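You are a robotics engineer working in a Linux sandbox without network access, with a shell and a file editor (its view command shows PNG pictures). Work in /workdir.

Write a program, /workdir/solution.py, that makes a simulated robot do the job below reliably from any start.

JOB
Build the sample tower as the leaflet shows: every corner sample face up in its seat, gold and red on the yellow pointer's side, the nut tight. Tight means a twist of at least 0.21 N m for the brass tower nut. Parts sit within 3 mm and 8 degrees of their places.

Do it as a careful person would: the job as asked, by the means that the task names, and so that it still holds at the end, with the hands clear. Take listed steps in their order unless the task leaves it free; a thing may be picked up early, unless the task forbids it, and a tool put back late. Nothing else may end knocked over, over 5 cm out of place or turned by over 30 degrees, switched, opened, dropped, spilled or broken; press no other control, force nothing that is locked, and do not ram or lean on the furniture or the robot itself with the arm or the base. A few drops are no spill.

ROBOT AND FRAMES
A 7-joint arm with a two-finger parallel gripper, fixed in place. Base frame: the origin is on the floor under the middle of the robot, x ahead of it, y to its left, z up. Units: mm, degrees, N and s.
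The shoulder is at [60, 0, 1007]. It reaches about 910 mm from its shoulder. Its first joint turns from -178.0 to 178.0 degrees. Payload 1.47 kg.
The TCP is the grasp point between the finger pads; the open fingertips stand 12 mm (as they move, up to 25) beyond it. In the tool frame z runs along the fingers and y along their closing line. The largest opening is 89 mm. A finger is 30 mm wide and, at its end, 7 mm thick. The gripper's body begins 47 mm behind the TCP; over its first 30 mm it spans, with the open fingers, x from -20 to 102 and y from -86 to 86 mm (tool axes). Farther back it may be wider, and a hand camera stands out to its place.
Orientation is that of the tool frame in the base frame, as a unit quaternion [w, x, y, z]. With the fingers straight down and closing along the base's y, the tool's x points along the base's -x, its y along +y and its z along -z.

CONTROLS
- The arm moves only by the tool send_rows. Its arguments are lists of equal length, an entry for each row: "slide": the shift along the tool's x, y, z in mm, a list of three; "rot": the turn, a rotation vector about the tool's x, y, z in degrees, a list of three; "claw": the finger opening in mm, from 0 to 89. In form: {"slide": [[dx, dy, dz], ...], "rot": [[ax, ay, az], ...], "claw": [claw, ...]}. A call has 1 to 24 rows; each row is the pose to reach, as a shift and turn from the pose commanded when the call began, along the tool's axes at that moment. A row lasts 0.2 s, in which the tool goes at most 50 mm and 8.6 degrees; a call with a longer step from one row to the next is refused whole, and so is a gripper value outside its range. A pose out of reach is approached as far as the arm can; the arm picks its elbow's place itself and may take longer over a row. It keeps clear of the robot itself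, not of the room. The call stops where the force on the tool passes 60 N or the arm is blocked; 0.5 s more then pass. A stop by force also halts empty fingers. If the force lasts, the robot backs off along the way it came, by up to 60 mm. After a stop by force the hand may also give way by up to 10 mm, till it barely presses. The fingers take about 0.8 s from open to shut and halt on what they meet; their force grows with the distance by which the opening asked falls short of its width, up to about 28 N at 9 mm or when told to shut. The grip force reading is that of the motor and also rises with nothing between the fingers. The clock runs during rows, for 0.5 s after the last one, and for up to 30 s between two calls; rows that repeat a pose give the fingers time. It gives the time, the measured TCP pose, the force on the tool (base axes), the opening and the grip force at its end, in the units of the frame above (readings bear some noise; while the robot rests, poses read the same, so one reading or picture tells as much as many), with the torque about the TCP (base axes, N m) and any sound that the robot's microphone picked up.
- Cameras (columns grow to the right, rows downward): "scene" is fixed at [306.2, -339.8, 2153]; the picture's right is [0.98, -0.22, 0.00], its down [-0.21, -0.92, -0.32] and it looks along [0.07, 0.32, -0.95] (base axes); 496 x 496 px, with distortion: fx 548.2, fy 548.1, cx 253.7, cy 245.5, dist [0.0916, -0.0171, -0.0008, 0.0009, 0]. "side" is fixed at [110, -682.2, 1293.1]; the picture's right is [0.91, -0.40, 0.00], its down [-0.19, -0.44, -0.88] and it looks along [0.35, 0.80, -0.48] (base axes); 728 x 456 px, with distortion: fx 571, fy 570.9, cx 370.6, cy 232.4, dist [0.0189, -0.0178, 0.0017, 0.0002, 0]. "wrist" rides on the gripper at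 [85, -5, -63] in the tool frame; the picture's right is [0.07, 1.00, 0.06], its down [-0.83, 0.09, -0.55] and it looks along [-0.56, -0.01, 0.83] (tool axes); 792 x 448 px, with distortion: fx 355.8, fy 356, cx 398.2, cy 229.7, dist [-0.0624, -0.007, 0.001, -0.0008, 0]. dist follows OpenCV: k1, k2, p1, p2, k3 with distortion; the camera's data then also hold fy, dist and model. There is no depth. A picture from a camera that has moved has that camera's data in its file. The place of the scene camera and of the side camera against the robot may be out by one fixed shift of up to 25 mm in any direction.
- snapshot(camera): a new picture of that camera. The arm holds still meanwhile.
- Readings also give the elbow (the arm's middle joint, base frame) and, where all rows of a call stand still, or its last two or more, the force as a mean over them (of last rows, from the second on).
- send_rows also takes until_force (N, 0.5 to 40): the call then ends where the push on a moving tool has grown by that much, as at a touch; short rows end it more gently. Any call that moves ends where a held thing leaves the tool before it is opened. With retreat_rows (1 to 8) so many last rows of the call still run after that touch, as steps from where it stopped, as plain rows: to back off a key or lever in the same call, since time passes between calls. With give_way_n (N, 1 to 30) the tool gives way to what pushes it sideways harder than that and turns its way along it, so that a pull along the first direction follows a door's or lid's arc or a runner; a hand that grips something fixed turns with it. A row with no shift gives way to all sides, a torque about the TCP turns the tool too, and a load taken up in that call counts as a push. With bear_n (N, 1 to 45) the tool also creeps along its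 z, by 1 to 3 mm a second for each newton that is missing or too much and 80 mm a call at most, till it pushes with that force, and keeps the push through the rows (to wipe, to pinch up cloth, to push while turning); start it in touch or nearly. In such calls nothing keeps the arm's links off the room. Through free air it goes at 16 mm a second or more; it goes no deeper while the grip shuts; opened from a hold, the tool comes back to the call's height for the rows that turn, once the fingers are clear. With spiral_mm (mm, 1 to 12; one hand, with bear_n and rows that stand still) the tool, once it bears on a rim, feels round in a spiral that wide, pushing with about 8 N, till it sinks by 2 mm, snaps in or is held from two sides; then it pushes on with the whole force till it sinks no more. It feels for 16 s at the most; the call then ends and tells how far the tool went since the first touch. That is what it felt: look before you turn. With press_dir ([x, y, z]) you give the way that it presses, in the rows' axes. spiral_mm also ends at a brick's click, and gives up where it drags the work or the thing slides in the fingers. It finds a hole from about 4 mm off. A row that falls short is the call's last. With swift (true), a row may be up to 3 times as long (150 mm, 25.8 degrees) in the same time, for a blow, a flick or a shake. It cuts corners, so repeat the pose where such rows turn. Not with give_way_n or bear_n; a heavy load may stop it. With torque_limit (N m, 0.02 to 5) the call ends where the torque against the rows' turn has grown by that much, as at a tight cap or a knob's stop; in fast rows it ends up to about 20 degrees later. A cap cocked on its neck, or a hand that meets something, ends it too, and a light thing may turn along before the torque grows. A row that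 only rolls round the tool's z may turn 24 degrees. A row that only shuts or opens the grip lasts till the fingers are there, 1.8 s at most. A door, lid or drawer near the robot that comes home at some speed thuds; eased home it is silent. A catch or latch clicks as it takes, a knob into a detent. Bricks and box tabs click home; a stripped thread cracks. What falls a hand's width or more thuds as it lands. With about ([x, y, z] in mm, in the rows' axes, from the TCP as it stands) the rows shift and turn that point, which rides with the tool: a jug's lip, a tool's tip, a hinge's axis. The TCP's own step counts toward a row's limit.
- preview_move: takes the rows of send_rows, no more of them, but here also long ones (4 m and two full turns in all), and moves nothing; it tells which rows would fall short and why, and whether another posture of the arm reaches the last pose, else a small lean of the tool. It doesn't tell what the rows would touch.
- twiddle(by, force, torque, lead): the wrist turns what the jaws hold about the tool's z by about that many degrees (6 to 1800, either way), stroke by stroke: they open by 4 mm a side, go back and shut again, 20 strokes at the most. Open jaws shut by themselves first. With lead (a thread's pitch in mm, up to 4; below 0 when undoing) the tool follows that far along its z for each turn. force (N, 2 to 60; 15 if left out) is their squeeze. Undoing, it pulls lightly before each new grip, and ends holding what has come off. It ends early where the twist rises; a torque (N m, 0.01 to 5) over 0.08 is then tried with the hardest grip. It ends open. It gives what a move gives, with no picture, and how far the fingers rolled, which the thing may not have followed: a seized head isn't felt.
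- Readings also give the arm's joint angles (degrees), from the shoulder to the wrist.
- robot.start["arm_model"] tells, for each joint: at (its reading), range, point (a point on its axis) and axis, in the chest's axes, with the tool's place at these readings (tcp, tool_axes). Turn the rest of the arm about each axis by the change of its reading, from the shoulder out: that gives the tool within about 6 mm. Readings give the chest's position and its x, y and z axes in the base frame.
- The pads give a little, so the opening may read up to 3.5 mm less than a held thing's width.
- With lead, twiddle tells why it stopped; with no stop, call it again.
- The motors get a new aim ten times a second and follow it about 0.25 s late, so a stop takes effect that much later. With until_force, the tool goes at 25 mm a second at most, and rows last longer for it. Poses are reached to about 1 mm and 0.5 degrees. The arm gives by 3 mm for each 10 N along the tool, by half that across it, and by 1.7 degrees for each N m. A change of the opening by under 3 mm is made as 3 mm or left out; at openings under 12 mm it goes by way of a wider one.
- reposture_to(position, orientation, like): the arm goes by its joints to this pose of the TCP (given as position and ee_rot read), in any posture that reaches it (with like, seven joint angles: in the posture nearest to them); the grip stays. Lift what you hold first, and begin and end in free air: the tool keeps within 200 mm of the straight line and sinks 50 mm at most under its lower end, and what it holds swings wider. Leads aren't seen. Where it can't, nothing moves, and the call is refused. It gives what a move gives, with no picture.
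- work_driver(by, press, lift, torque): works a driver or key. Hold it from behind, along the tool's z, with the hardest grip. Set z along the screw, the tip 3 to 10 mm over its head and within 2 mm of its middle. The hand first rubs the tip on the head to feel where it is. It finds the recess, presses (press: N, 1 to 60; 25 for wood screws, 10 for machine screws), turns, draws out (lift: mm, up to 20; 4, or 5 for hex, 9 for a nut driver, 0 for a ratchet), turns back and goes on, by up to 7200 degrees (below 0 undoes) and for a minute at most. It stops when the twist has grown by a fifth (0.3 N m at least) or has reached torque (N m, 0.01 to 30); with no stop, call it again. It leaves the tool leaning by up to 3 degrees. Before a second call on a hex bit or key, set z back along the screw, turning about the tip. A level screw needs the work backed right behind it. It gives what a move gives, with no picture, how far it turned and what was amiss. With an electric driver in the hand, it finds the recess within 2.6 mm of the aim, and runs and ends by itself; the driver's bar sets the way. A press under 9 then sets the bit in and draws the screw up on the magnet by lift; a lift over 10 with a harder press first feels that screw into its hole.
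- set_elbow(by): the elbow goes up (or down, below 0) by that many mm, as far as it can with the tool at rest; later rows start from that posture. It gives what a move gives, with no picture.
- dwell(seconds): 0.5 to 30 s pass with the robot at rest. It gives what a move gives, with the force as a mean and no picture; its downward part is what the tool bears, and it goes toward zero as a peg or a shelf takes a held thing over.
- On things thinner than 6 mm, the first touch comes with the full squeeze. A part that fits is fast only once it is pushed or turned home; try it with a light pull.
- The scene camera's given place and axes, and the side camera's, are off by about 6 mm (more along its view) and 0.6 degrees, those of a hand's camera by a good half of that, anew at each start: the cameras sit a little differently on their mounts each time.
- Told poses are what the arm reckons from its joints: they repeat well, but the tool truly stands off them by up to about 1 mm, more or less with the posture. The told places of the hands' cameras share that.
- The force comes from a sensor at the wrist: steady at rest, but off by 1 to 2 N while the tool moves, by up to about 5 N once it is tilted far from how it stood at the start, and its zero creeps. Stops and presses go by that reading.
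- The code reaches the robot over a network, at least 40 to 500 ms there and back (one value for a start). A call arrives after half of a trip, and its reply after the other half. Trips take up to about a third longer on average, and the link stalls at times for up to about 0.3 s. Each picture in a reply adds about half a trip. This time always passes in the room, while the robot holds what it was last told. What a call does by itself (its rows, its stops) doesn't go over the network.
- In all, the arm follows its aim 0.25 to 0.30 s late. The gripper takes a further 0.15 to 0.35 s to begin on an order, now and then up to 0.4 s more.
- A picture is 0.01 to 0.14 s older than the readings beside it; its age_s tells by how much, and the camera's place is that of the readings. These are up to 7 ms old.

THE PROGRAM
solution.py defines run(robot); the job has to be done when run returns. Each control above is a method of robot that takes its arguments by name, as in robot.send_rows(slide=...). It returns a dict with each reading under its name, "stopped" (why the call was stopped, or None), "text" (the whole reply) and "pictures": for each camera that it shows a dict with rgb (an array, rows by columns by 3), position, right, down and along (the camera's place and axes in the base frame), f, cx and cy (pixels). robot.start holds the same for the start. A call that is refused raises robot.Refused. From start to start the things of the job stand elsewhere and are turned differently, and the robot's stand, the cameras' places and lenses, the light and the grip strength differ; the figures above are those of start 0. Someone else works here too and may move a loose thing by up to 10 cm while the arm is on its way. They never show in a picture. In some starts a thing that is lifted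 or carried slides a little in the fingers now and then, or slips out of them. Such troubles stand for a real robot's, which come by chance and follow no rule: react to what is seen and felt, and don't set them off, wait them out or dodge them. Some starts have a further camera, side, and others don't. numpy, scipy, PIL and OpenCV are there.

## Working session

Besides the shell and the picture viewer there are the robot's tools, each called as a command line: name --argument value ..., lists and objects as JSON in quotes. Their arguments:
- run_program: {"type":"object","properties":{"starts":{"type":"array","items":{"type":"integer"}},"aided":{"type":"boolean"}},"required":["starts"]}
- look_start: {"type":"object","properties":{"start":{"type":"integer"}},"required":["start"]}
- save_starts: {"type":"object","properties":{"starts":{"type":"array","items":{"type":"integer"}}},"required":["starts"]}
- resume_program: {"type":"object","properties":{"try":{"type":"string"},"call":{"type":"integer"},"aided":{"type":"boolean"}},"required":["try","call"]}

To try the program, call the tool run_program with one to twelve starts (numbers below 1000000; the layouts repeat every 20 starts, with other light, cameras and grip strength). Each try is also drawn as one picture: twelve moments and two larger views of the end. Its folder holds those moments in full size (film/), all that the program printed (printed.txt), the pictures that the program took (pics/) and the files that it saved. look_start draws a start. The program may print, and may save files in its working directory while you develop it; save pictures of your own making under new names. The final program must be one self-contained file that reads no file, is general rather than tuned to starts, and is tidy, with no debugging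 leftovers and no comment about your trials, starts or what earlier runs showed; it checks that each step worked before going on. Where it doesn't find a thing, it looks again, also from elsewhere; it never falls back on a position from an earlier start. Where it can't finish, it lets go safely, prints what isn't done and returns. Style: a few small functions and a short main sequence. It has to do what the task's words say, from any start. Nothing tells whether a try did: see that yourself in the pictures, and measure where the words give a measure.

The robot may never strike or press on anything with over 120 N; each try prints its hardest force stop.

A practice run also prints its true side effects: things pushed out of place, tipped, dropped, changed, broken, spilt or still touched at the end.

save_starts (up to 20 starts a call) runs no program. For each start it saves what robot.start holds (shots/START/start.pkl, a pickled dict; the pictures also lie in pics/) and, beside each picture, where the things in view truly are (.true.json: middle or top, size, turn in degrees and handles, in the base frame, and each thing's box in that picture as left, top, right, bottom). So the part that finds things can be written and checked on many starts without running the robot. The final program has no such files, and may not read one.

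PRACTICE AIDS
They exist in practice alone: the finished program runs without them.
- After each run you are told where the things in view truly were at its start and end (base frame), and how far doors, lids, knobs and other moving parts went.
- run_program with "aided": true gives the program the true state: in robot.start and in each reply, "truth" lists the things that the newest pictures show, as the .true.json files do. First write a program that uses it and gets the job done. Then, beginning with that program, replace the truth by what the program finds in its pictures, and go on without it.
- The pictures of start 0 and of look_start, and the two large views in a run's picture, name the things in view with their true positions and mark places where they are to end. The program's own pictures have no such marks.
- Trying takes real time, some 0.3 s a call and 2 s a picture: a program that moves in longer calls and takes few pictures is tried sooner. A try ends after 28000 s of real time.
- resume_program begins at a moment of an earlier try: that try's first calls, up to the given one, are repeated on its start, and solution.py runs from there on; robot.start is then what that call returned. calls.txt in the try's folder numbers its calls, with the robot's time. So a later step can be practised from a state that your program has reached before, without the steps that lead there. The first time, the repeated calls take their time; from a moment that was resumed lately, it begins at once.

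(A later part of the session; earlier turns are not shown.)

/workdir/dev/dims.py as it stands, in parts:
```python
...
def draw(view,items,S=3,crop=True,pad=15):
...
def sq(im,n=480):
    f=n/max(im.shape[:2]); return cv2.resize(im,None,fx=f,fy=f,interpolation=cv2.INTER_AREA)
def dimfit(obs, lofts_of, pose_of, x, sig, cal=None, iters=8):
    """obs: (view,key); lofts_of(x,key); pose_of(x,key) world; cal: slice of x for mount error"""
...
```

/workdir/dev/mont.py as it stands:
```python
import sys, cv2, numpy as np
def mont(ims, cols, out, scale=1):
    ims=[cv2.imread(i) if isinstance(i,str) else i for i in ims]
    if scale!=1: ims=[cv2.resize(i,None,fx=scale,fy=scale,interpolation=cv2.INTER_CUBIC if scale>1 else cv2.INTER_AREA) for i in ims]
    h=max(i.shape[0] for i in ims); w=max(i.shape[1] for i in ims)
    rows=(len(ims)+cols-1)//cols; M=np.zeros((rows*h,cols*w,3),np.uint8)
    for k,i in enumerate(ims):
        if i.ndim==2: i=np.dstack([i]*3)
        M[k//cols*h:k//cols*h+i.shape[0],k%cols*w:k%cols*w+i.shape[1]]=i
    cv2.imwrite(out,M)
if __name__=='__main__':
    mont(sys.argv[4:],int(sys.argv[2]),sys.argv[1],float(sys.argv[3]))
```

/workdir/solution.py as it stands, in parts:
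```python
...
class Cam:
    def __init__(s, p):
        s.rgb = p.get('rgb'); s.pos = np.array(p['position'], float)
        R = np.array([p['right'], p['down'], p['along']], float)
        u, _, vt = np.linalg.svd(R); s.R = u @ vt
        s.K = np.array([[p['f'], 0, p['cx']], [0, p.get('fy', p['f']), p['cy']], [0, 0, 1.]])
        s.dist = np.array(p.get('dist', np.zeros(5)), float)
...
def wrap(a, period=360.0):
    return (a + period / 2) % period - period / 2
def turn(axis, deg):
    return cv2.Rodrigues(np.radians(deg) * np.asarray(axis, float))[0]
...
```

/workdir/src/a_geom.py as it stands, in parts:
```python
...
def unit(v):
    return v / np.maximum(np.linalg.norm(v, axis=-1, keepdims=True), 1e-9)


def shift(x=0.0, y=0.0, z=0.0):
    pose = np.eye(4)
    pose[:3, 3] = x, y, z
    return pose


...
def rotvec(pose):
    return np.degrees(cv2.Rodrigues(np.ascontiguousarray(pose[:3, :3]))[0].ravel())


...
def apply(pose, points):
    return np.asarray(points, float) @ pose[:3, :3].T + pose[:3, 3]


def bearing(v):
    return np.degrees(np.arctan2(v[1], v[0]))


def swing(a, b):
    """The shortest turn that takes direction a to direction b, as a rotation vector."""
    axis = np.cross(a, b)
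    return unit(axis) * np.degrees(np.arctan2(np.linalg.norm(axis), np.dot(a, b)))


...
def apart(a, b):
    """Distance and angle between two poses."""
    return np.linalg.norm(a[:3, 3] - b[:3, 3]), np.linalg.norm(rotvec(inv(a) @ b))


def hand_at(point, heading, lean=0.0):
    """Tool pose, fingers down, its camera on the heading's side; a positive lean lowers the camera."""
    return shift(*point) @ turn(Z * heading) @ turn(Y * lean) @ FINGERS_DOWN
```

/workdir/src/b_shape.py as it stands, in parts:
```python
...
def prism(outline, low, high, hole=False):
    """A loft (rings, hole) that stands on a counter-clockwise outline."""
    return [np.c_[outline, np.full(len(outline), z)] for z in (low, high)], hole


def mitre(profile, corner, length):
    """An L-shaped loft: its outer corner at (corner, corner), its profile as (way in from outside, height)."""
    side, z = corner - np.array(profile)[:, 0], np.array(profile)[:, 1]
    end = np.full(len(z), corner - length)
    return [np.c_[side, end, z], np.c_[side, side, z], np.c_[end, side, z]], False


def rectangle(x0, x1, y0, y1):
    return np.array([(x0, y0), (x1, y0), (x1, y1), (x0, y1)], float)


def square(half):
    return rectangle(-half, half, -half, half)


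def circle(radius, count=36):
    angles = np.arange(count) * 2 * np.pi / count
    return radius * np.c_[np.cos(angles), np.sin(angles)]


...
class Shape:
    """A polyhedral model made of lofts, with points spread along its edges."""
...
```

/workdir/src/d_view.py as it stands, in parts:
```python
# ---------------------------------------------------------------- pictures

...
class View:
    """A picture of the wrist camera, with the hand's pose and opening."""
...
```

View /workdir/v/a.png

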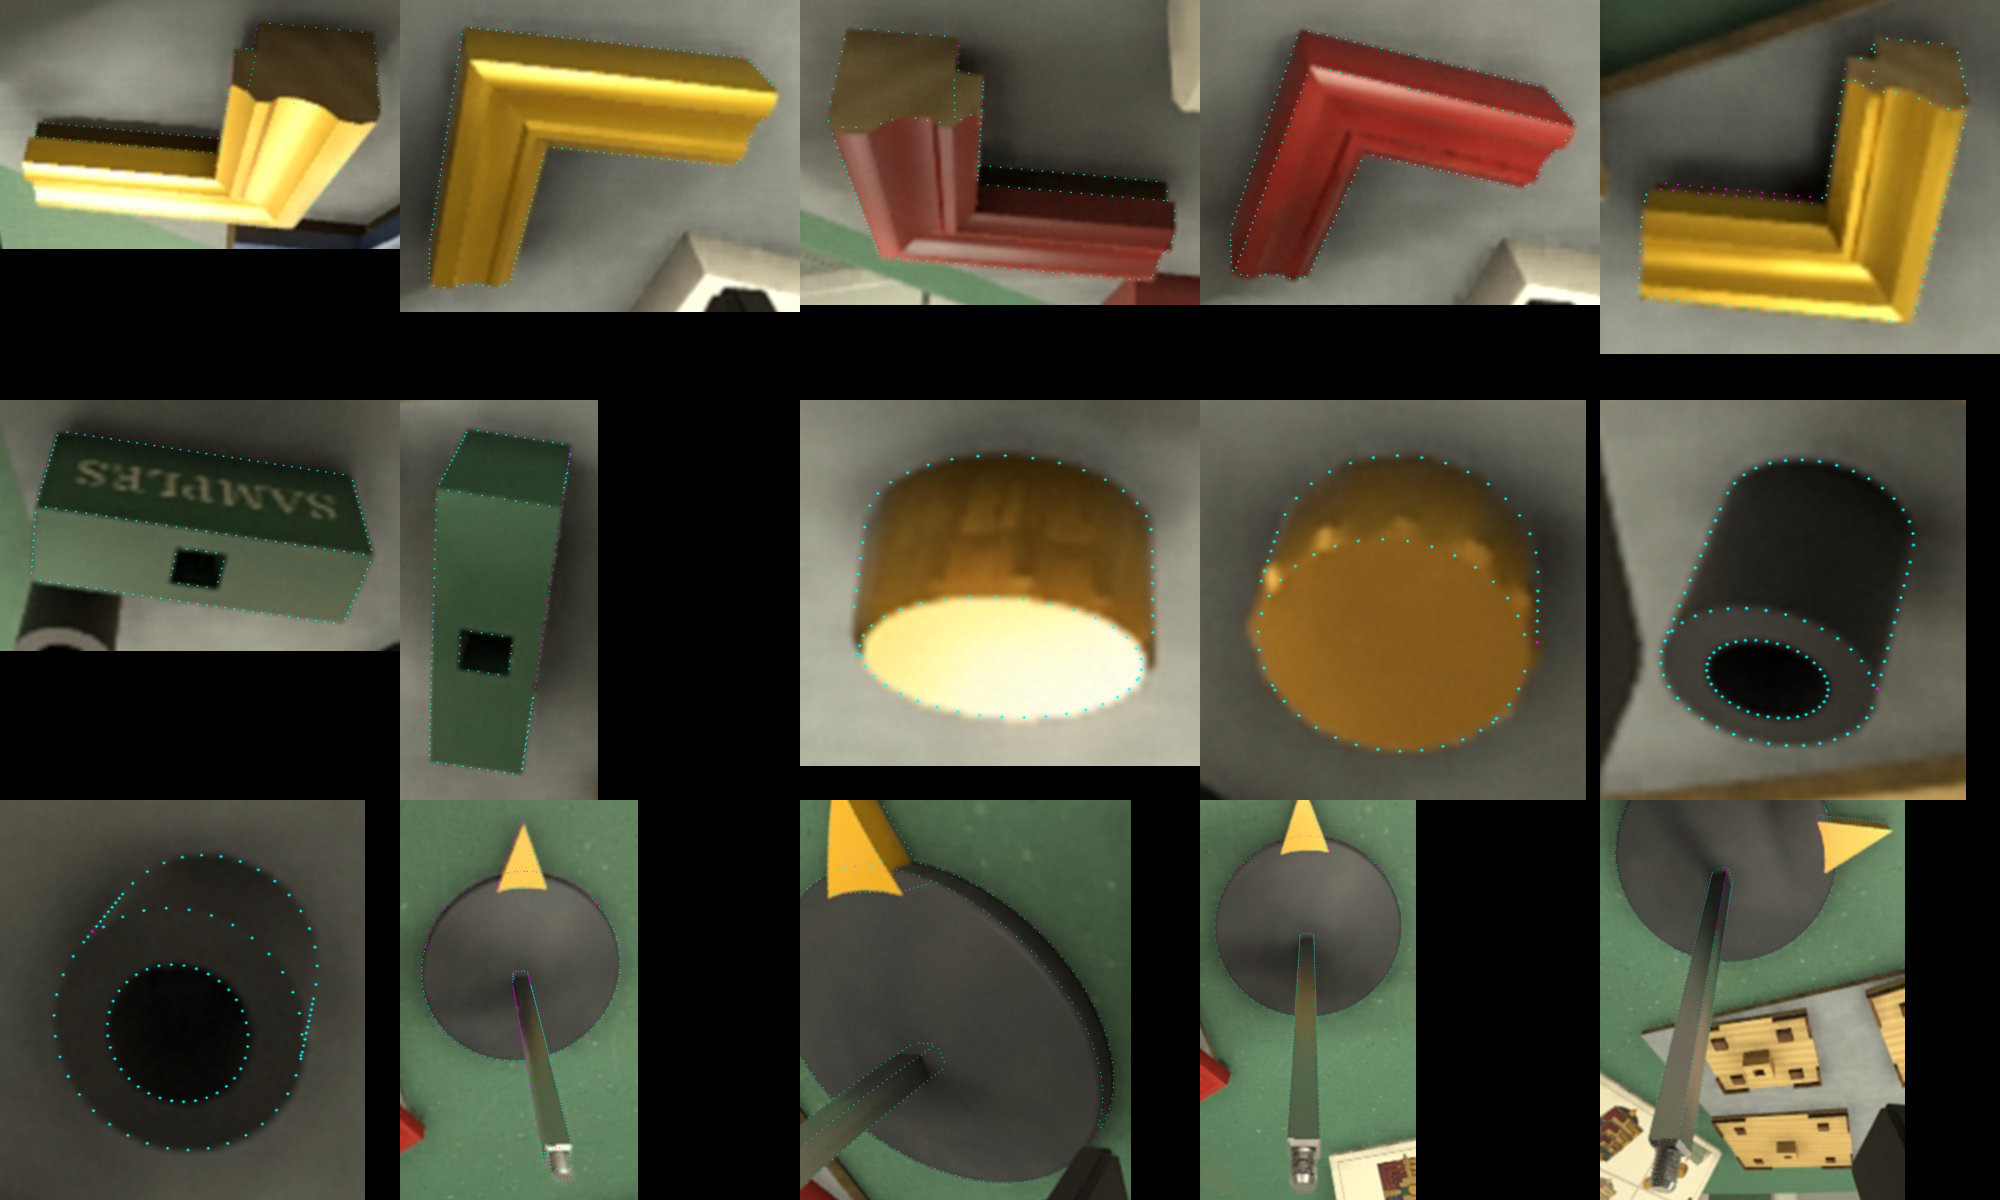

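```bash
cd /workdir; cat > src/c_parts.py <<'E'
# ---------------------------------------------------------------- the kit (sizes before scaling)

STACK_STEP = 22.7                      # height of a sleeve, and of a tier with its hub
PLATE, FENCE_TOP, HUB = 5.7, 4.6, 12.3
FOOT_RADIUS, FOOT_TOP, ROD_SHOULDER, ROD_TOP = 66.5, 10.0, 179.5, 189.8
HEADER_HEIGHT, NUT_HEIGHT = 26.5, 14.4
SIZES = ("large", "medium", "small")
TIERS = {"large": (81.5, 44.4, 58.5), "medium": (66.4, 36.5, 47.1), "small": (51.9, 28.4, 36.5)}
SAMPLES = {"large": (68.6, 22.6, 17.0), "medium": (55.3, 18.9, 16.0), "small": (41.9, 15.1, 15.1)}
SEAT_TURNS = {"white": 180, "blue": 90, "red": 0, "gold": 270}     # from the corner left of the pointer


def tier_lofts(half, fence_length, block):
    fence = mitre([(0, 0), (2.6, 0), (2.6, 3.0), (1.8, 4.2), (-0.2, FENCE_TOP)], half, fence_length)[0]
    stop = [np.c_[rectangle(block - 13.25, block - cut, block - 13.25, block - cut), [z] * 4]
            for cut, z in ((0, 0), (0, 2.5), (1.25, FENCE_TOP))]
    seats = [([apply(shift(z=PLATE) @ turn(Z * angle), ring) for ring in rings], False)
             for angle in SEAT_TURNS.values() for rings in (fence, stop)]
    return [prism(square(half), 0, PLATE), prism(square(HUB), PLATE, STACK_STEP),
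            prism(square(5.0), 0, STACK_STEP, hole=True)] + seats


def sample_lofts(length, w, h):
    moulding = [(0, 0), (w - 3.8, 0), (w - 3.8, 5.4), (w, 5.4), (w, 0.71 * h), (0.82 * w, 0.86 * h),
                (0.5 * w, 0.83 * h), (0.27 * w, 0.98 * h), (0.1 * w, h), (0, 0.89 * h)]
    return [mitre(moulding, length / 2, length)]


def foot_lofts():
    """The foot, its pointer along x, the square rod and the stud."""
    return [prism(circle(FOOT_RADIUS, 72), 0, FOOT_TOP), prism(np.array([(59, -14.7), (95.5, 0), (59, 14.7)]), 0, 12.3),
            prism(square(4.75), FOOT_TOP, ROD_SHOULDER), prism(circle(3.4, 16), ROD_SHOULDER, ROD_TOP)]


class Kind:
    """A kind of part: its form, colour, size class, and the turn after which it looks the same."""

    def __init__(self, form, colour, period, lofts, scale, size=None):
        self.form, self.colour, self.period, self.size = form, colour, period, size
        self.name = " ".join(word for word in (size, colour if form == "sample" else None, form) if word)
        self.shape = Shape([([ring * scale for ring in rings], hole) for rings, hole in lofts],
                           3.0 if form in ("tier", "foot") else 2.0)
        self.height = self.shape.corners[:, 2].max()
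        self.radius = np.linalg.norm(self.shape.corners[:, :2], axis=1).max()


def make_kit(scale):
    nut = [np.c_[circle(r), [z] * 36] for r, z in ((14.8, 0), (14.8, 12.8), (13.8, NUT_HEIGHT))]
    sleeve = [prism(circle(12.25), 0, STACK_STEP), prism(circle(6.95), 0, STACK_STEP, hole=True)]
    header = [prism(rectangle(-34, 34, -10.35, 10.35), 0, HEADER_HEIGHT), prism(square(5), 0, HEADER_HEIGHT, hole=True)]
    kinds = [Kind("foot", "black", 360, foot_lofts(), scale), Kind("sleeve", "black", 0, sleeve, scale),
             Kind("header", "green", 180, header, scale), Kind("nut", "gold", 0, [(nut, False)], scale)]
    for size in SIZES:
        kinds.append(Kind("tier", "wood", 90, tier_lofts(*TIERS[size]), scale, size))
        kinds += [Kind("sample", colour, 360, sample_lofts(*SAMPLES[size]), scale, size) for colour in SEAT_TURNS]
    return {kind.name: kind for kind in kinds}


E
```

```text
(no output)
```

save_starts --starts '[100,101,102,103,104,105,106,107,108,109,110,111,112,113,114,115,116,117,118,119]'

```text
shots/100: start.pkl, pics/000_scene.true.json, pics/000_wrist.true.json, pics/000_side.true.json
shots/101: start.pkl, pics/000_scene.true.json, pics/000_wrist.true.json, pics/000_side.true.json
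shots/102: start.pkl, pics/000_scene.true.json, pics/000_wrist.true.json, pics/000_side.true.json
shots/103: start.pkl, pics/000_scene.true.json, pics/000_wrist.true.json, pics/000_side.true.json
shots/104: start.pkl, pics/000_scene.true.json, pics/000_wrist.true.json, pics/000_side.true.json
shots/105: start.pkl, pics/000_scene.true.json, pics/000_wrist.true.json, pics/000_side.true.json
shots/106: start.pkl, pics/000_scene.true.json, pics/000_wrist.true.json, pics/000_side.true.json
shots/107: start.pkl, pics/000_scene.true.json, pics/000_wrist.true.json, pics/000_side.true.json
shots/108: start.pkl, pics/000_scene.true.json, pics/000_wrist.true.json, pics/000_side.true.json
shots/109: start.pkl, pics/000_scene.true.json, pics/000_wrist.true.json, pics/000_side.true.json
shots/110: start.pkl, pics/000_scene.true.json, pics/000_wrist.true.json, pics/000_side.true.json
shots/111: start.pkl, pics/000_scene.true.json, pics/000_wrist.true.json, pics/000_side.true.json
shots/112: start.pkl, pics/000_scene.true.json, pics/000_wrist.true.json, pics/000_side.true.json
shots/113: start.pkl, pics/000_scene.true.json, pics/000_wrist.true.json, pics/000_side.true.json
shots/114: start.pkl, pics/000_scene.true.json, pics/000_wrist.true.json, pics/000_side.true.json
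shots/115: start.pkl, pics/000_scene.true.json, pics/000_wrist.true.json, pics/000_side.true.json
shots/116: start.pkl, pics/000_scene.true.json, pics/000_wrist.true.json, pics/000_side.true.json
shots/117: start.pkl, pics/000_scene.true.json, pics/000_wrist.true.json, pics/000_side.true.json
shots/118: start.pkl, pics/000_scene.true.json, pics/000_wrist.true.json, pics/000_side.true.json
shots/119: start.pkl, pics/000_scene.true.json, pics/000_wrist.true.json, pics/000_side.true.json
```

save_starts --starts '[120,121,122,123,124,125,126,127,128,129,130,131,132,133,134,135,136,137,138,139]'

```text
shots/120: start.pkl, pics/000_scene.true.json, pics/000_wrist.true.json, pics/000_side.true.json
shots/121: start.pkl, pics/000_scene.true.json, pics/000_wrist.true.json, pics/000_side.true.json
shots/122: start.pkl, pics/000_scene.true.json, pics/000_wrist.true.json, pics/000_side.true.json
shots/123: start.pkl, pics/000_scene.true.json, pics/000_wrist.true.json, pics/000_side.true.json
shots/124: start.pkl, pics/000_scene.true.json, pics/000_wrist.true.json, pics/000_side.true.json
shots/125: start.pkl, pics/000_scene.true.json, pics/000_wrist.true.json, pics/000_side.true.json
shots/126: start.pkl, pics/000_scene.true.json, pics/000_wrist.true.json, pics/000_side.true.json
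shots/127: start.pkl, pics/000_scene.true.json, pics/000_wrist.true.json, pics/000_side.true.json
shots/128: start.pkl, pics/000_scene.true.json, pics/000_wrist.true.json, pics/000_side.true.json
shots/129: start.pkl, pics/000_scene.true.json, pics/000_wrist.true.json, pics/000_side.true.json
shots/130: start.pkl, pics/000_scene.true.json, pics/000_wrist.true.json, pics/000_side.true.json
shots/131: start.pkl, pics/000_scene.true.json, pics/000_wrist.true.json, pics/000_side.true.json
shots/132: start.pkl, pics/000_scene.true.json, pics/000_wrist.true.json, pics/000_side.true.json
shots/133: start.pkl, pics/000_scene.true.json, pics/000_wrist.true.json, pics/000_side.true.json
shots/134: start.pkl, pics/000_scene.true.json, pics/000_wrist.true.json, pics/000_side.true.json
shots/135: start.pkl, pics/000_scene.true.json, pics/000_wrist.true.json, pics/000_side.true.json
shots/136: start.pkl, pics/000_scene.true.json, pics/000_wrist.true.json, pics/000_side.true.json
shots/137: start.pkl, pics/000_scene.true.json, pics/000_wrist.true.json, pics/000_side.true.json
shots/138: start.pkl, pics/000_scene.true.json, pics/000_wrist.true.json, pics/000_side.true.json
shots/139: start.pkl, pics/000_scene.true.json, pics/000_wrist.true.json, pics/000_side.true.json
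```

```bash
cd /workdir; python3 - <<'E'
import sys,glob,cv2; sys.path.insert(0,'dev')
from mont import mont
ims=[]
for i in list(range(100,140))+[9,4]:
    a=cv2.resize(cv2.imread(f'shots/{i}/pics/000_wrist.png')[:340,96:696],None,fx=.5,fy=.5,interpolation=cv2.INTER_AREA); cv2.putText(a,str(i),(2,12),0,.45,(255,0,255)); ims.append(a)
mont(ims,6,'v/a.png')
E
```

```text
(no output)
```

View /workdir/v/a.png

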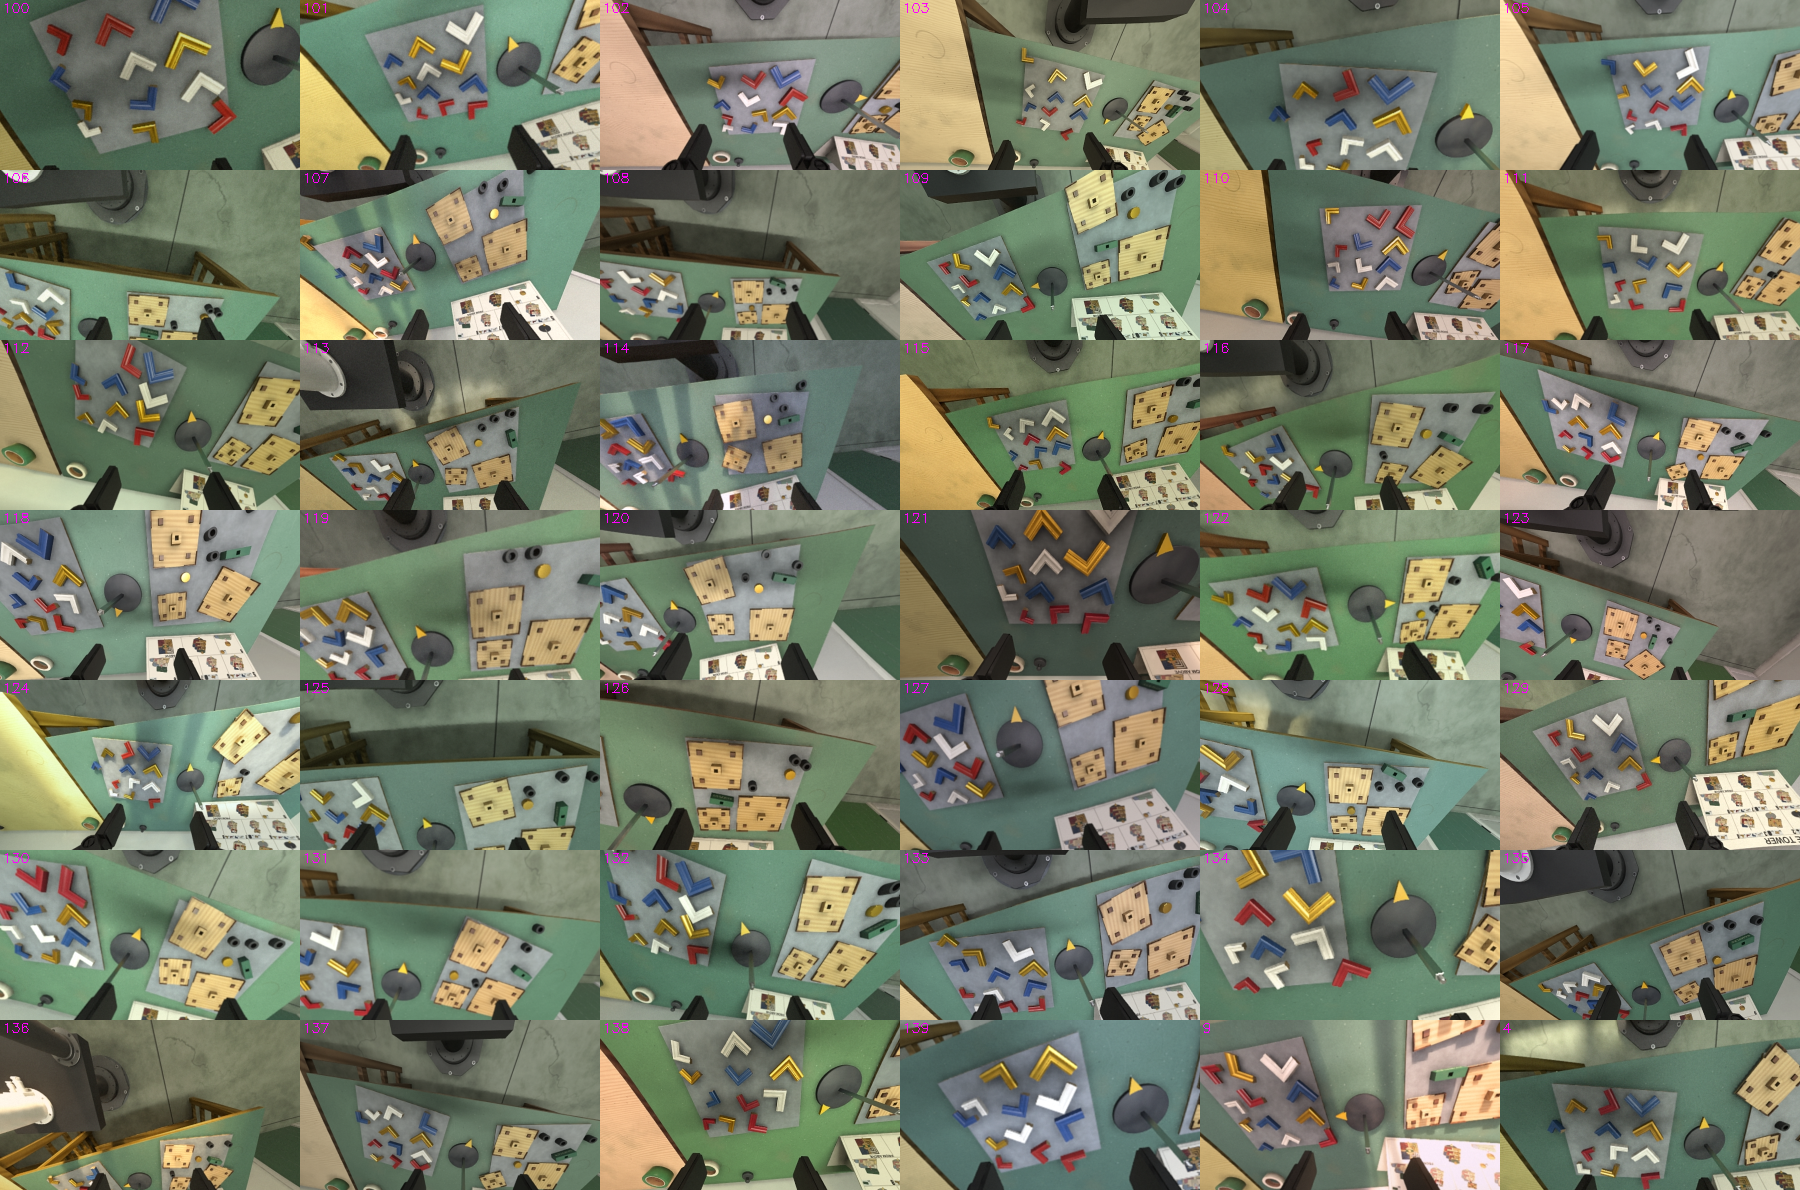

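```bash
cd /workdir; cat > src/f_arm.py <<'E'
# ---------------------------------------------------------------- the arm

WRIST = 247.0          # from the TCP back to the wrist


def split(pose):
    """A tool pose's heading, and its lean as a rotation vector in the heading's axes."""
    lean = swing(Z, -pose[:3, 2])
    heading = bearing((turn(-lean) @ pose)[:3, 0])
    return heading, apply(turn(-Z * heading), lean)


def between(a, b, share):
    pose = a @ turn(rotvec(inv(a) @ b) * share)
    pose[:3, 3] += (b - a)[:3, 3] * share
    return pose


class Arm:
    """The robot, commanded by poses in the base frame."""

    def __init__(self, robot):
        self.robot = robot
        self.model = {key: np.array(value) for key, value in robot.start["arm_model"].items()}
        self.chest = np.array(robot.start["chest position"])
        self.shoulder = self.chest + self.model["point"][0]
        self.mount_error = np.zeros(6)
        self.claw = min(89.0, robot.start["gripper_width"])
        self.note(robot.start)

    def note(self, reply):
        w, *v = reply["ee_rot"]
        self.pose = shift(*reply["position"]) @ turn(unit(np.array(v)) * 2 * np.degrees(np.arctan2(np.linalg.norm(v), w)))
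        self.force, self.torque = np.array(reply["ft_force"]), np.array(reply["torque"])
        self.opening, self.joints = reply["gripper_width"], np.array(reply["joint angles"])
        return reply

    def look(self):
        picture = self.robot.snapshot(camera="wrist")["pictures"]["wrist"]
        return View(picture, self.pose, self.opening, self.mount_error)

    def forward(self, joints):
        """The tool's pose, and the joints' axes and places, at these joint angles."""
        pose, axes, points = shift(*self.chest), [], []
        for axis, point, angle in zip(self.model["axis"], self.model["point"], joints - self.model["at"]):
            axes.append(pose[:3, :3] @ axis)
            points.append(apply(pose, point))
            pose = pose @ shift(*point) @ turn(axis * angle) @ shift(*-point)
        pose = pose @ shift(*self.model["tcp"])
        pose[:3, :3] = pose[:3, :3] @ self.model["tool_axes"].T
        return pose, np.array(axes), np.array(points)

    def posture(self, pose):
        """Joint angles that reach the pose with the elbow straight up, or None."""
        azimuth, _, _, heading = self.polar(pose)[:4]
        joints, free = np.array([azimuth, 15, 0, 95, 0, 70, -heading]), [0, 1, 3, 4, 5, 6]
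        for _ in range(30):
            at, axes, points = self.forward(joints)
            miss = np.r_[(pose - at)[:3, 3] / 300, np.radians(rotvec(pose @ inv(at)))]
            if np.abs(miss).max() < 2e-3:
                return joints
            rates = np.c_[np.cross(axes, at[:3, 3] - points) / 300, axes][free]
            step = np.degrees(np.linalg.solve(rates @ rates.T + 1e-4 * np.eye(6), rates @ miss))
            joints[free] += step * min(1, 25 / np.abs(step).max())
        return None

    def polar(self, pose):
        """A pose as the wrist's azimuth and radius, the TCP's height, heading against azimuth, and lean."""
        wrist = apply(pose, -WRIST * Z) - self.shoulder
        heading, lean = split(pose)
        return np.r_[bearing(wrist), np.hypot(*wrist[:2]), pose[2, 3], wrap(heading - bearing(wrist)), lean]

    def unpolar(self, polar):
        azimuth, radius, height, heading = polar[:4]
        pose = shift(*self.shoulder) @ turn(Z * azimuth) @ shift(radius) @ turn(Z * heading) @ turn(polar[4:])
        pose = pose @ FINGERS_DOWN @ shift(z=WRIST)
        pose[2, 3] = height
        return pose

    def arc(self, start, end):
        """Rows from one pose to another that swing round the shoulder and keep the last joint in its range."""
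        a, b = self.polar(start), self.polar(end)
        a[3] = wrap(a[3] + self.joints[6]) - self.joints[6]
        probe = [self.unpolar(p) for p in np.linspace(a, b, 21)]
        count = int(20 * (np.array([apart(p, q) for p, q in zip(probe, probe[1:])]) / (40, 7.2)).max()) + 1
        return [self.unpolar(p) for p in np.linspace(a, b, count + 1)[1:]]

    def follow(self, poses, claw=None, **options):
        self.claw = self.claw if claw is None else float(claw)
        for first in range(0, len(poses), 24):
            rows = [inv(self.pose) @ pose for pose in poses[first:first + 24]]
            reply = self.note(self.robot.send_rows(slide=[row[:3, 3].tolist() for row in rows],
                                                   rot=[rotvec(row).tolist() for row in rows],
                                                   claw=[self.claw] * len(rows), **options))
            if reply["stopped"]:
                break
        return reply

    def line(self, end, claw=None, step=40.0, **options):
        distance, angle = apart(self.pose, end)
        count = int(max(distance / step, angle / 7.2)) + 1
        return self.follow([between(self.pose, end, k / count) for k in range(1, count + 1)], claw, **options)


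E
cat > dev/e2.py <<'E'
import pickle, time
def run(robot):
    arm = Arm(robot); log = []
    tr = robot.start['truth']; tr = tr['things'] if isinstance(tr, dict) else tr
    def at(pose, tag):
        o = arm.follow(arm.arc(arm.pose, pose))
        if o['stopped'] or apart(arm.pose, pose)[0] > 3: print('short', tag, o['stopped'], apart(arm.pose, pose))
        if tag:
            r = robot.snapshot(camera='wrist'); log.append((tag, r['pictures']['wrist'], arm.pose, arm.opening))
    arm.line(shift(z=1085 - arm.pose[2, 3]) @ arm.pose)
    first = True
    for az, r in [(-45, 420), (-15, 440), (-5, 600), (15, 420), (25, 620), (45, 440), (55, 640), (78, 500)]:
        pose = hand_at(apply(shift(60, 0, 1085) @ turn(Z * az), X * r), az, -30)
        at(pose, None if first else 'survey')
        if first:
            o = robot.dwell(seconds=0.5); arm.note(robot.reposture_to(position=o['position'], orientation=o['ee_rot'], like=arm.posture(pose).tolist())); at(pose, 'survey')
        first = False
    t = [t for t in tr if t['name'] == 'medium tier'][0]; c = np.array(t['centre'], float); az = bearing(c - arm.shoulder)
    at(hand_at([*c[:2], 1020], az), None)
    ft = [t for t in tr if t['name'] == 'tower foot'][0]; f = np.array(ft['centre'], float)
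    for h, lean, dz in ((-120, 0, 150), (0, 0, 150), (120, 0, 150), (90, 35, 60), (0, 0, 70), (-90, -35, 80)):
        if lean==0 and h: dz=150
        at(hand_at(c + Z * dz + 40*unit((c-f)*(1,1,0)), az + h, lean), 'cal')
    arm.line(shift(z=1020 - arm.pose[2, 3]) @ arm.pose)
    az = bearing(f - arm.shoulder)
    for h in (-90, 0, 90): at(hand_at([*f[:2], 985], az + h), 'foot')
    c = np.array([t for t in tr if t['name'] == 'medium white corner sample'][0]['centre'], float)
    at(hand_at([*c[:2], 1000], 0), None); at(hand_at(c + Z * 120, -30, -20), 'smp'); at(hand_at(c + Z * 80, -120, 0), 'smp')
    pickle.dump((log, tr), open('log.pkl', 'wb'))
    goal = shift(z=30) @ arm.pose; E = []
    for k in range(4): arm.line(goal); E.append(np.round((arm.pose - goal)[:3, 3], 1).tolist())
    for k in range(2): arm.follow([arm.pose]); E.append(np.round((arm.pose - goal)[:3, 3], 1).tolist())
    print(E)
E
cat src/*.py dev/e2.py > solution.py
```

```text
(no output)
```

run_program --starts '[9,44,121,102,114,103]' --aided true

```text
start 9: the program ran to its end; ended at 94 s after 52 calls; force stops 0; side effects: none; picture: runs/009_start9/film.png
truly, at the start (base frame, mm): tower foot middle [484.0, 231.0, 841.0], turned 8.0 degrees; black sleeve middle [199.0, 609.0, 767.0], turned 70.0 degrees; large tier middle [394.0, 589.0, 767.0], turned 102.0 degrees; large gold corner sample middle [512.0, 66.0, 763.0], turned -50.0 degrees; large red corner sample middle [581.0, 110.0, 763.0], turned -157.0 degrees; large blue corner sample middle [432.0, 52.0, 763.0], turned -40.0 degrees; large white corner sample middle [343.0, 12.0, 763.0], turned 134.0 degrees; black sleeve middle [184.0, 560.0, 767.0], turned 163.0 degrees; medium tier middle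 [220.0, 385.0, 767.0], turned -70.0 degrees; medium gold corner sample middle [364.0, -99.0, 763.0], turned 74.0 degrees; medium red corner sample middle [439.0, -105.0, 763.0], turned 110.0 degrees; medium blue corner sample middle [542.0, -90.0, 763.0], turned -54.0 degrees; medium white corner sample middle [608.0, -26.0, 763.0], turned -32.0 degrees; black sleeve middle [210.0, 486.0, 767.0], turned -123.0 degrees; small tier middle [459.0, 431.0, 767.0], turned 105.0 degrees; small gold corner sample middle [544.0, -164.0, 762.0], turned 32.0 degrees
truly, at the end (base frame, mm): tower foot middle [484.0, 231.0, 841.0], turned 8.0 degrees; black sleeve middle [199.0, 609.0, 767.0], turned 70.0 degrees; large tier middle [394.0, 589.0, 767.0], turned 102.0 degrees; large gold corner sample middle [512.0, 66.0, 763.0], turned -50.0 degrees; large red corner sample middle [581.0, 110.0, 763.0], turned -157.0 degrees; large blue corner sample middle [432.0, 52.0, 763.0], turned -40.0 degrees; large white corner sample middle [343.0, 12.0, 763.0], turned 134.0 degrees; black sleeve middle [184.0, 560.0, 767.0], turned 163.0 degrees; medium tier middle [220.0, 385.0, 767.0], turned -70.0 degrees; medium gold corner sample middle [364.0, -99.0, 763.0], turned 74.0 degrees; medium red corner sample middle [439.0, -105.0, 763.0], turned 110.0 degrees; medium blue corner sample middle [542.0, -90.0, 763.0], turned -54.0 degrees; medium white corner sample middle [608.0, -26.0, 763.0], turned -32.0 degrees; black sleeve middle [210.0, 486.0, 767.0], turned -123.0 degrees; small tier middle [459.0, 431.0, 767.0], turned 105.0 degrees; small gold corner sample middle [544.0, -164.0, 762.0], turned 32.0 degrees
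[[-0.3, 0.4, -1.1], [-0.5, 0.2, 0.9], [0.3, -0.7, -0.1], [0.5, 1.2, 0.2], [0.5, 1.0, 0.1], [0.5, 1.0, 0.2]]

start 44: the program ran to its end; ended at 89 s after 51 calls; force stops 0; side effects: none; picture: runs/009_start44/film.png
truly, at the start (base frame, mm): tower foot middle [563.0, 198.0, 841.0], turned -75.0 degrees; black sleeve middle [322.0, 646.0, 760.0], turned -179.0 degrees; large tier middle [498.0, 596.0, 768.0], turned -108.0 degrees; large gold corner sample middle [545.0, 19.0, 767.0], turned -57.0 degrees; large red corner sample middle [739.0, 38.0, 766.0], turned 10.0 degrees; large blue corner sample middle [445.0, 1.0, 767.0], turned 133.0 degrees; large white corner sample middle [634.0, 14.0, 767.0], turned -51.0 degrees; black sleeve middle [350.0, 532.0, 768.0], turned -65.0 degrees; medium tier middle [387.0, 328.0, 768.0], turned -26.0 degrees; medium gold corner sample middle [688.0, -108.0, 766.0], turned 161.0 degrees; medium red corner sample middle [455.0, -95.0, 766.0], turned -158.0 degrees; medium blue corner sample middle [547.0, -99.0, 766.0], turned -54.0 degrees; medium white corner sample middle [615.0, -71.0, 766.0], turned -7.0 degrees; black sleeve middle [500.0, 413.0, 768.0], turned 122.0 degrees; small tier middle [590.0, 395.0, 768.0], turned -160.0 degrees; small gold corner sample middle [478.0, -177.0, 766.0], turned -39.0 degrees
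truly, at the end (base frame, mm): tower foot middle [563.0, 198.0, 841.0], turned -75.0 degrees; black sleeve middle [322.0, 646.0, 760.0], turned -179.0 degrees; large tier middle [498.0, 596.0, 768.0], turned -108.0 degrees; large gold corner sample middle [545.0, 19.0, 767.0], turned -57.0 degrees; large red corner sample middle [739.0, 38.0, 766.0], turned 10.0 degrees; large blue corner sample middle [445.0, 1.0, 767.0], turned 133.0 degrees; large white corner sample middle [634.0, 14.0, 767.0], turned -51.0 degrees; black sleeve middle [350.0, 532.0, 768.0], turned -65.0 degrees; medium tier middle [387.0, 328.0, 768.0], turned -26.0 degrees; medium gold corner sample middle [688.0, -108.0, 766.0], turned 161.0 degrees; medium red corner sample middle [455.0, -95.0, 766.0], turned -158.0 degrees; medium blue corner sample middle [547.0, -99.0, 766.0], turned -54.0 degrees; medium white corner sample middle [615.0, -71.0, 766.0], turned -7.0 degrees; black sleeve middle [500.0, 413.0, 768.0], turned 122.0 degrees; small tier middle [590.0, 395.0, 768.0], turned -160.0 degrees; small gold corner sample middle [478.0, -177.0, 766.0], turned -39.0 degrees
[[-0.5, 0.2, -0.4], [0.0, 0.0, 0.1], [-0.1, 0.1, 0.1], [1.1, -0.4, 0.3], [1.0, -0.4, 0.3], [1.0, -0.4, 0.3]]

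start 121: the program ran to its end; ended at 77 s after 51 calls; force stops 0; side effects: none; picture: runs/009_start121/film.png
truly, at the start (base frame, mm): tower foot middle [418.0, 158.0, 838.0], turned -63.0 degrees; black sleeve middle [198.0, 588.0, 759.0], turned -118.0 degrees; large tier middle [434.0, 528.0, 759.0], turned 85.0 degrees; large gold corner sample middle [388.0, -37.0, 757.0], turned 152.0 degrees; large red corner sample middle [581.0, 34.0, 757.0], turned 1.0 degrees; large blue corner sample middle [487.0, 17.0, 757.0], turned -56.0 degrees; large white corner sample middle [303.0, -8.0, 757.0], turned 146.0 degrees; black sleeve middle [208.0, 524.0, 759.0], turned 36.0 degrees; medium tier middle [267.0, 357.0, 759.0], turned 98.0 degrees; medium gold corner sample middle [357.0, -131.0, 756.0], turned -39.0 degrees; medium red corner sample middle [557.0, -78.0, 756.0], turned 8.0 degrees; medium blue corner sample middle [501.0, -139.0, 756.0], turned -51.0 degrees; medium white corner sample middle [427.0, -123.0, 756.0], turned -39.0 degrees; black sleeve middle [205.0, 466.0, 759.0], turned 122.0 degrees; small tier middle [434.0, 353.0, 759.0], turned 155.0 degrees; small gold corner sample middle [451.0, -202.0, 756.0], turned -71.0 degrees
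truly, at the end (base frame, mm): tower foot middle [418.0, 158.0, 838.0], turned -63.0 degrees; black sleeve middle [198.0, 588.0, 759.0], turned -118.0 degrees; large tier middle [434.0, 528.0, 759.0], turned 85.0 degrees; large gold corner sample middle [388.0, -37.0, 757.0], turned 152.0 degrees; large red corner sample middle [581.0, 34.0, 757.0], turned 1.0 degrees; large blue corner sample middle [487.0, 17.0, 757.0], turned -56.0 degrees; large white corner sample middle [303.0, -8.0, 757.0], turned 146.0 degrees; black sleeve middle [208.0, 524.0, 759.0], turned 36.0 degrees; medium tier middle [267.0, 357.0, 759.0], turned 98.0 degrees; medium gold corner sample middle [357.0, -131.0, 756.0], turned -39.0 degrees; medium red corner sample middle [557.0, -78.0, 756.0], turned 8.0 degrees; medium blue corner sample middle [501.0, -139.0, 756.0], turned -51.0 degrees; medium white corner sample middle [427.0, -123.0, 756.0], turned -39.0 degrees; black sleeve middle [205.0, 466.0, 759.0], turned 122.0 degrees; small tier middle [434.0, 353.0, 759.0], turned 155.0 degrees; small gold corner sample middle [451.0, -202.0, 756.0], turned -71.0 degrees
[[-0.9, 0.4, 0.0], [0.6, 0.0, -0.1], [0.4, 0.0, -0.2], [0.5, 0.0, -0.1], [0.4, 0.0, -0.1], [0.4, 0.0, -0.1]]

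start 102: the program ran to its end; ended at 86 s after 51 calls; force stops 0; side effects: none; picture: runs/009_start102/film.png
truly, at the start (base frame, mm): tower foot middle [545.0, 250.0, 847.0], turned -178.0 degrees; black sleeve middle [477.0, 682.0, 769.0], turned 6.0 degrees; large tier middle [655.0, 591.0, 769.0], turned 86.0 degrees; large gold corner sample middle [618.0, 32.0, 765.0], turned -47.0 degrees; large red corner sample middle [540.0, 49.0, 765.0], turned -29.0 degrees; large blue corner sample middle [445.0, 4.0, 765.0], turned 123.0 degrees; large white corner sample middle [686.0, 23.0, 765.0], turned -97.0 degrees; black sleeve middle [577.0, 486.0, 769.0], turned -50.0 degrees; medium tier middle [476.0, 428.0, 769.0], turned 89.0 degrees; medium gold corner sample middle [617.0, -66.0, 765.0], turned -77.0 degrees; medium red corner sample middle [456.0, -95.0, 765.0], turned 146.0 degrees; medium blue corner sample middle [676.0, -113.0, 765.0], turned 159.0 degrees; medium white corner sample middle [525.0, -109.0, 765.0], turned 121.0 degrees; black sleeve middle [474.0, 524.0, 769.0], turned 28.0 degrees; small tier middle [683.0, 428.0, 769.0], turned -176.0 degrees; small gold corner sample middle [463.0, -212.0, 764.0], turned 149.0 degrees
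truly, at the end (base frame, mm): tower foot middle [545.0, 250.0, 847.0], turned -178.0 degrees; black sleeve middle [477.0, 682.0, 769.0], turned 6.0 degrees; large tier middle [655.0, 591.0, 769.0], turned 86.0 degrees; large gold corner sample middle [618.0, 32.0, 765.0], turned -47.0 degrees; large red corner sample middle [540.0, 49.0, 765.0], turned -29.0 degrees; large blue corner sample middle [445.0, 4.0, 765.0], turned 123.0 degrees; large white corner sample middle [686.0, 23.0, 765.0], turned -97.0 degrees; black sleeve middle [577.0, 486.0, 769.0], turned -50.0 degrees; medium tier middle [476.0, 428.0, 769.0], turned 89.0 degrees; medium gold corner sample middle [617.0, -66.0, 765.0], turned -77.0 degrees; medium red corner sample middle [456.0, -95.0, 765.0], turned 146.0 degrees; medium blue corner sample middle [676.0, -113.0, 765.0], turned 159.0 degrees; medium white corner sample middle [525.0, -109.0, 765.0], turned 121.0 degrees; black sleeve middle [474.0, 524.0, 769.0], turned 28.0 degrees; small tier middle [683.0, 428.0, 769.0], turned -176.0 degrees; small gold corner sample middle [463.0, -212.0, 764.0], turned 149.0 degrees
short None None (np.float64(3.252691193458096), np.float64(0.3349812301292493))
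[[-0.4, 0.7, 0.0], [0.7, -0.2, 0.5], [-0.8, -0.3, -0.3], [0.0, 0.6, -0.5], [-0.1, 0.5, -0.5], [-0.1, 0.5, -0.5]]

start 114: the program ran to its end; ended at 89 s after 52 calls; force stops 0; side effects: none; picture: runs/009_start114/film.png
truly, at the start (base frame, mm): tower foot middle [482.0, 39.0, 826.0], turned -81.0 degrees; black sleeve middle [286.0, 473.0, 742.0], turned 94.0 degrees; large tier middle [534.0, 433.0, 752.0], turned -80.0 degrees; large gold corner sample middle [422.0, -137.0, 749.0], turned 124.0 degrees; large red corner sample middle [600.0, -73.0, 749.0], turned -26.0 degrees; large blue corner sample middle [366.0, -150.0, 749.0], turned -82.0 degrees; large white corner sample middle [517.0, -146.0, 749.0], turned -79.0 degrees; black sleeve middle [350.0, 418.0, 752.0], turned -29.0 degrees; medium tier middle [384.0, 249.0, 752.0], turned -85.0 degrees; medium gold corner sample middle [360.0, -240.0, 748.0], turned -162.0 degrees; medium red corner sample middle [453.0, -253.0, 748.0], turned -53.0 degrees; medium blue corner sample middle [528.0, -248.0, 748.0], turned -42.0 degrees; medium white corner sample middle [587.0, -234.0, 748.0], turned 18.0 degrees; black sleeve middle [316.0, 384.0, 752.0], turned -21.0 degrees; small tier middle [539.0, 226.0, 752.0], turned -117.0 degrees; small gold corner sample middle [329.0, -390.0, 746.0], turned -90.0 degrees
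truly, at the end (base frame, mm): tower foot middle [403.0, 87.0, 826.0], turned -84.0 degrees; black sleeve middle [286.0, 473.0, 742.0], turned 94.0 degrees; large tier middle [534.0, 433.0, 752.0], turned -80.0 degrees; large gold corner sample middle [422.0, -137.0, 749.0], turned 124.0 degrees; large red corner sample middle [600.0, -73.0, 749.0], turned -26.0 degrees; large blue corner sample middle [366.0, -150.0, 749.0], turned -82.0 degrees; large white corner sample middle [517.0, -146.0, 749.0], turned -79.0 degrees; black sleeve middle [350.0, 418.0, 752.0], turned -29.0 degrees; medium tier middle [384.0, 249.0, 752.0], turned -85.0 degrees; medium gold corner sample middle [360.0, -240.0, 748.0], turned -162.0 degrees; medium red corner sample middle [453.0, -253.0, 748.0], turned -53.0 degrees; medium blue corner sample middle [528.0, -248.0, 748.0], turned -42.0 degrees; medium white corner sample middle [587.0, -234.0, 748.0], turned 18.0 degrees; black sleeve middle [316.0, 384.0, 752.0], turned -21.0 degrees; small tier middle [539.0, 226.0, 752.0], turned -117.0 degrees; small gold corner sample middle [329.0, -390.0, 746.0], turned -90.0 degrees
[[-0.3, 1.4, 0.1], [0.3, -0.5, 0.0], [0.2, -0.5, 0.0], [0.1, 0.9, 0.1], [0.1, 0.8, 0.4], [0.1, 0.7, 0.4]]

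start 103: the program ran to its end; ended at 82 s after 51 calls; force stops 0; side effects: none; picture: runs/009_start103/film.png
truly, at the start (base frame, mm): tower foot middle [522.0, 67.0, 838.0], turned 65.0 degrees; black sleeve middle [530.0, 496.0, 765.0], turned 94.0 degrees; large tier middle [707.0, 397.0, 765.0], turned -43.0 degrees; large gold corner sample middle [456.0, -112.0, 762.0], turned -54.0 degrees; large red corner sample middle [640.0, -169.0, 760.0], turned 28.0 degrees; large blue corner sample middle [526.0, -124.0, 762.0], turned -53.0 degrees; large white corner sample middle [348.0, -85.0, 762.0], turned 109.0 degrees; black sleeve middle [468.0, 431.0, 765.0], turned 177.0 degrees; medium tier middle [471.0, 270.0, 765.0], turned 169.0 degrees; medium gold corner sample middle [341.0, -229.0, 762.0], turned -40.0 degrees; medium red corner sample middle [470.0, -267.0, 762.0], turned 129.0 degrees; medium blue corner sample middle [428.0, -236.0, 762.0], turned -55.0 degrees; medium white corner sample middle [552.0, -306.0, 762.0], turned -131.0 degrees; black sleeve middle [434.0, 391.0, 765.0], turned -81.0 degrees; small tier middle [609.0, 252.0, 765.0], turned 78.0 degrees; small gold corner sample middle [259.0, -331.0, 758.0], turned 80.0 degrees
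truly, at the end (base frame, mm): tower foot middle [522.0, 67.0, 838.0], turned 65.0 degrees; black sleeve middle [530.0, 496.0, 765.0], turned 94.0 degrees; large tier middle [707.0, 397.0, 765.0], turned -43.0 degrees; large gold corner sample middle [456.0, -112.0, 762.0], turned -54.0 degrees; large red corner sample middle [640.0, -169.0, 760.0], turned 28.0 degrees; large blue corner sample middle [526.0, -124.0, 762.0], turned -53.0 degrees; large white corner sample middle [348.0, -85.0, 762.0], turned 109.0 degrees; black sleeve middle [468.0, 431.0, 765.0], turned 177.0 degrees; medium tier middle [471.0, 270.0, 765.0], turned 169.0 degrees; medium gold corner sample middle [341.0, -229.0, 762.0], turned -40.0 degrees; medium red corner sample middle [470.0, -267.0, 762.0], turned 129.0 degrees; medium blue corner sample middle [428.0, -236.0, 762.0], turned -55.0 degrees; medium white corner sample middle [552.0, -306.0, 762.0], turned -131.0 degrees; black sleeve middle [434.0, 391.0, 765.0], turned -81.0 degrees; small tier middle [609.0, 252.0, 765.0], turned 78.0 degrees; small gold corner sample middle [259.0, -331.0, 758.0], turned 80.0 degrees
[[-0.5, 1.4, -0.9], [-0.2, -0.4, 0.6], [-0.1, -0.4, -0.3], [0.0, -0.5, -0.1], [-0.1, -0.5, -0.1], [-0.1, -0.5, -0.1]]
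```

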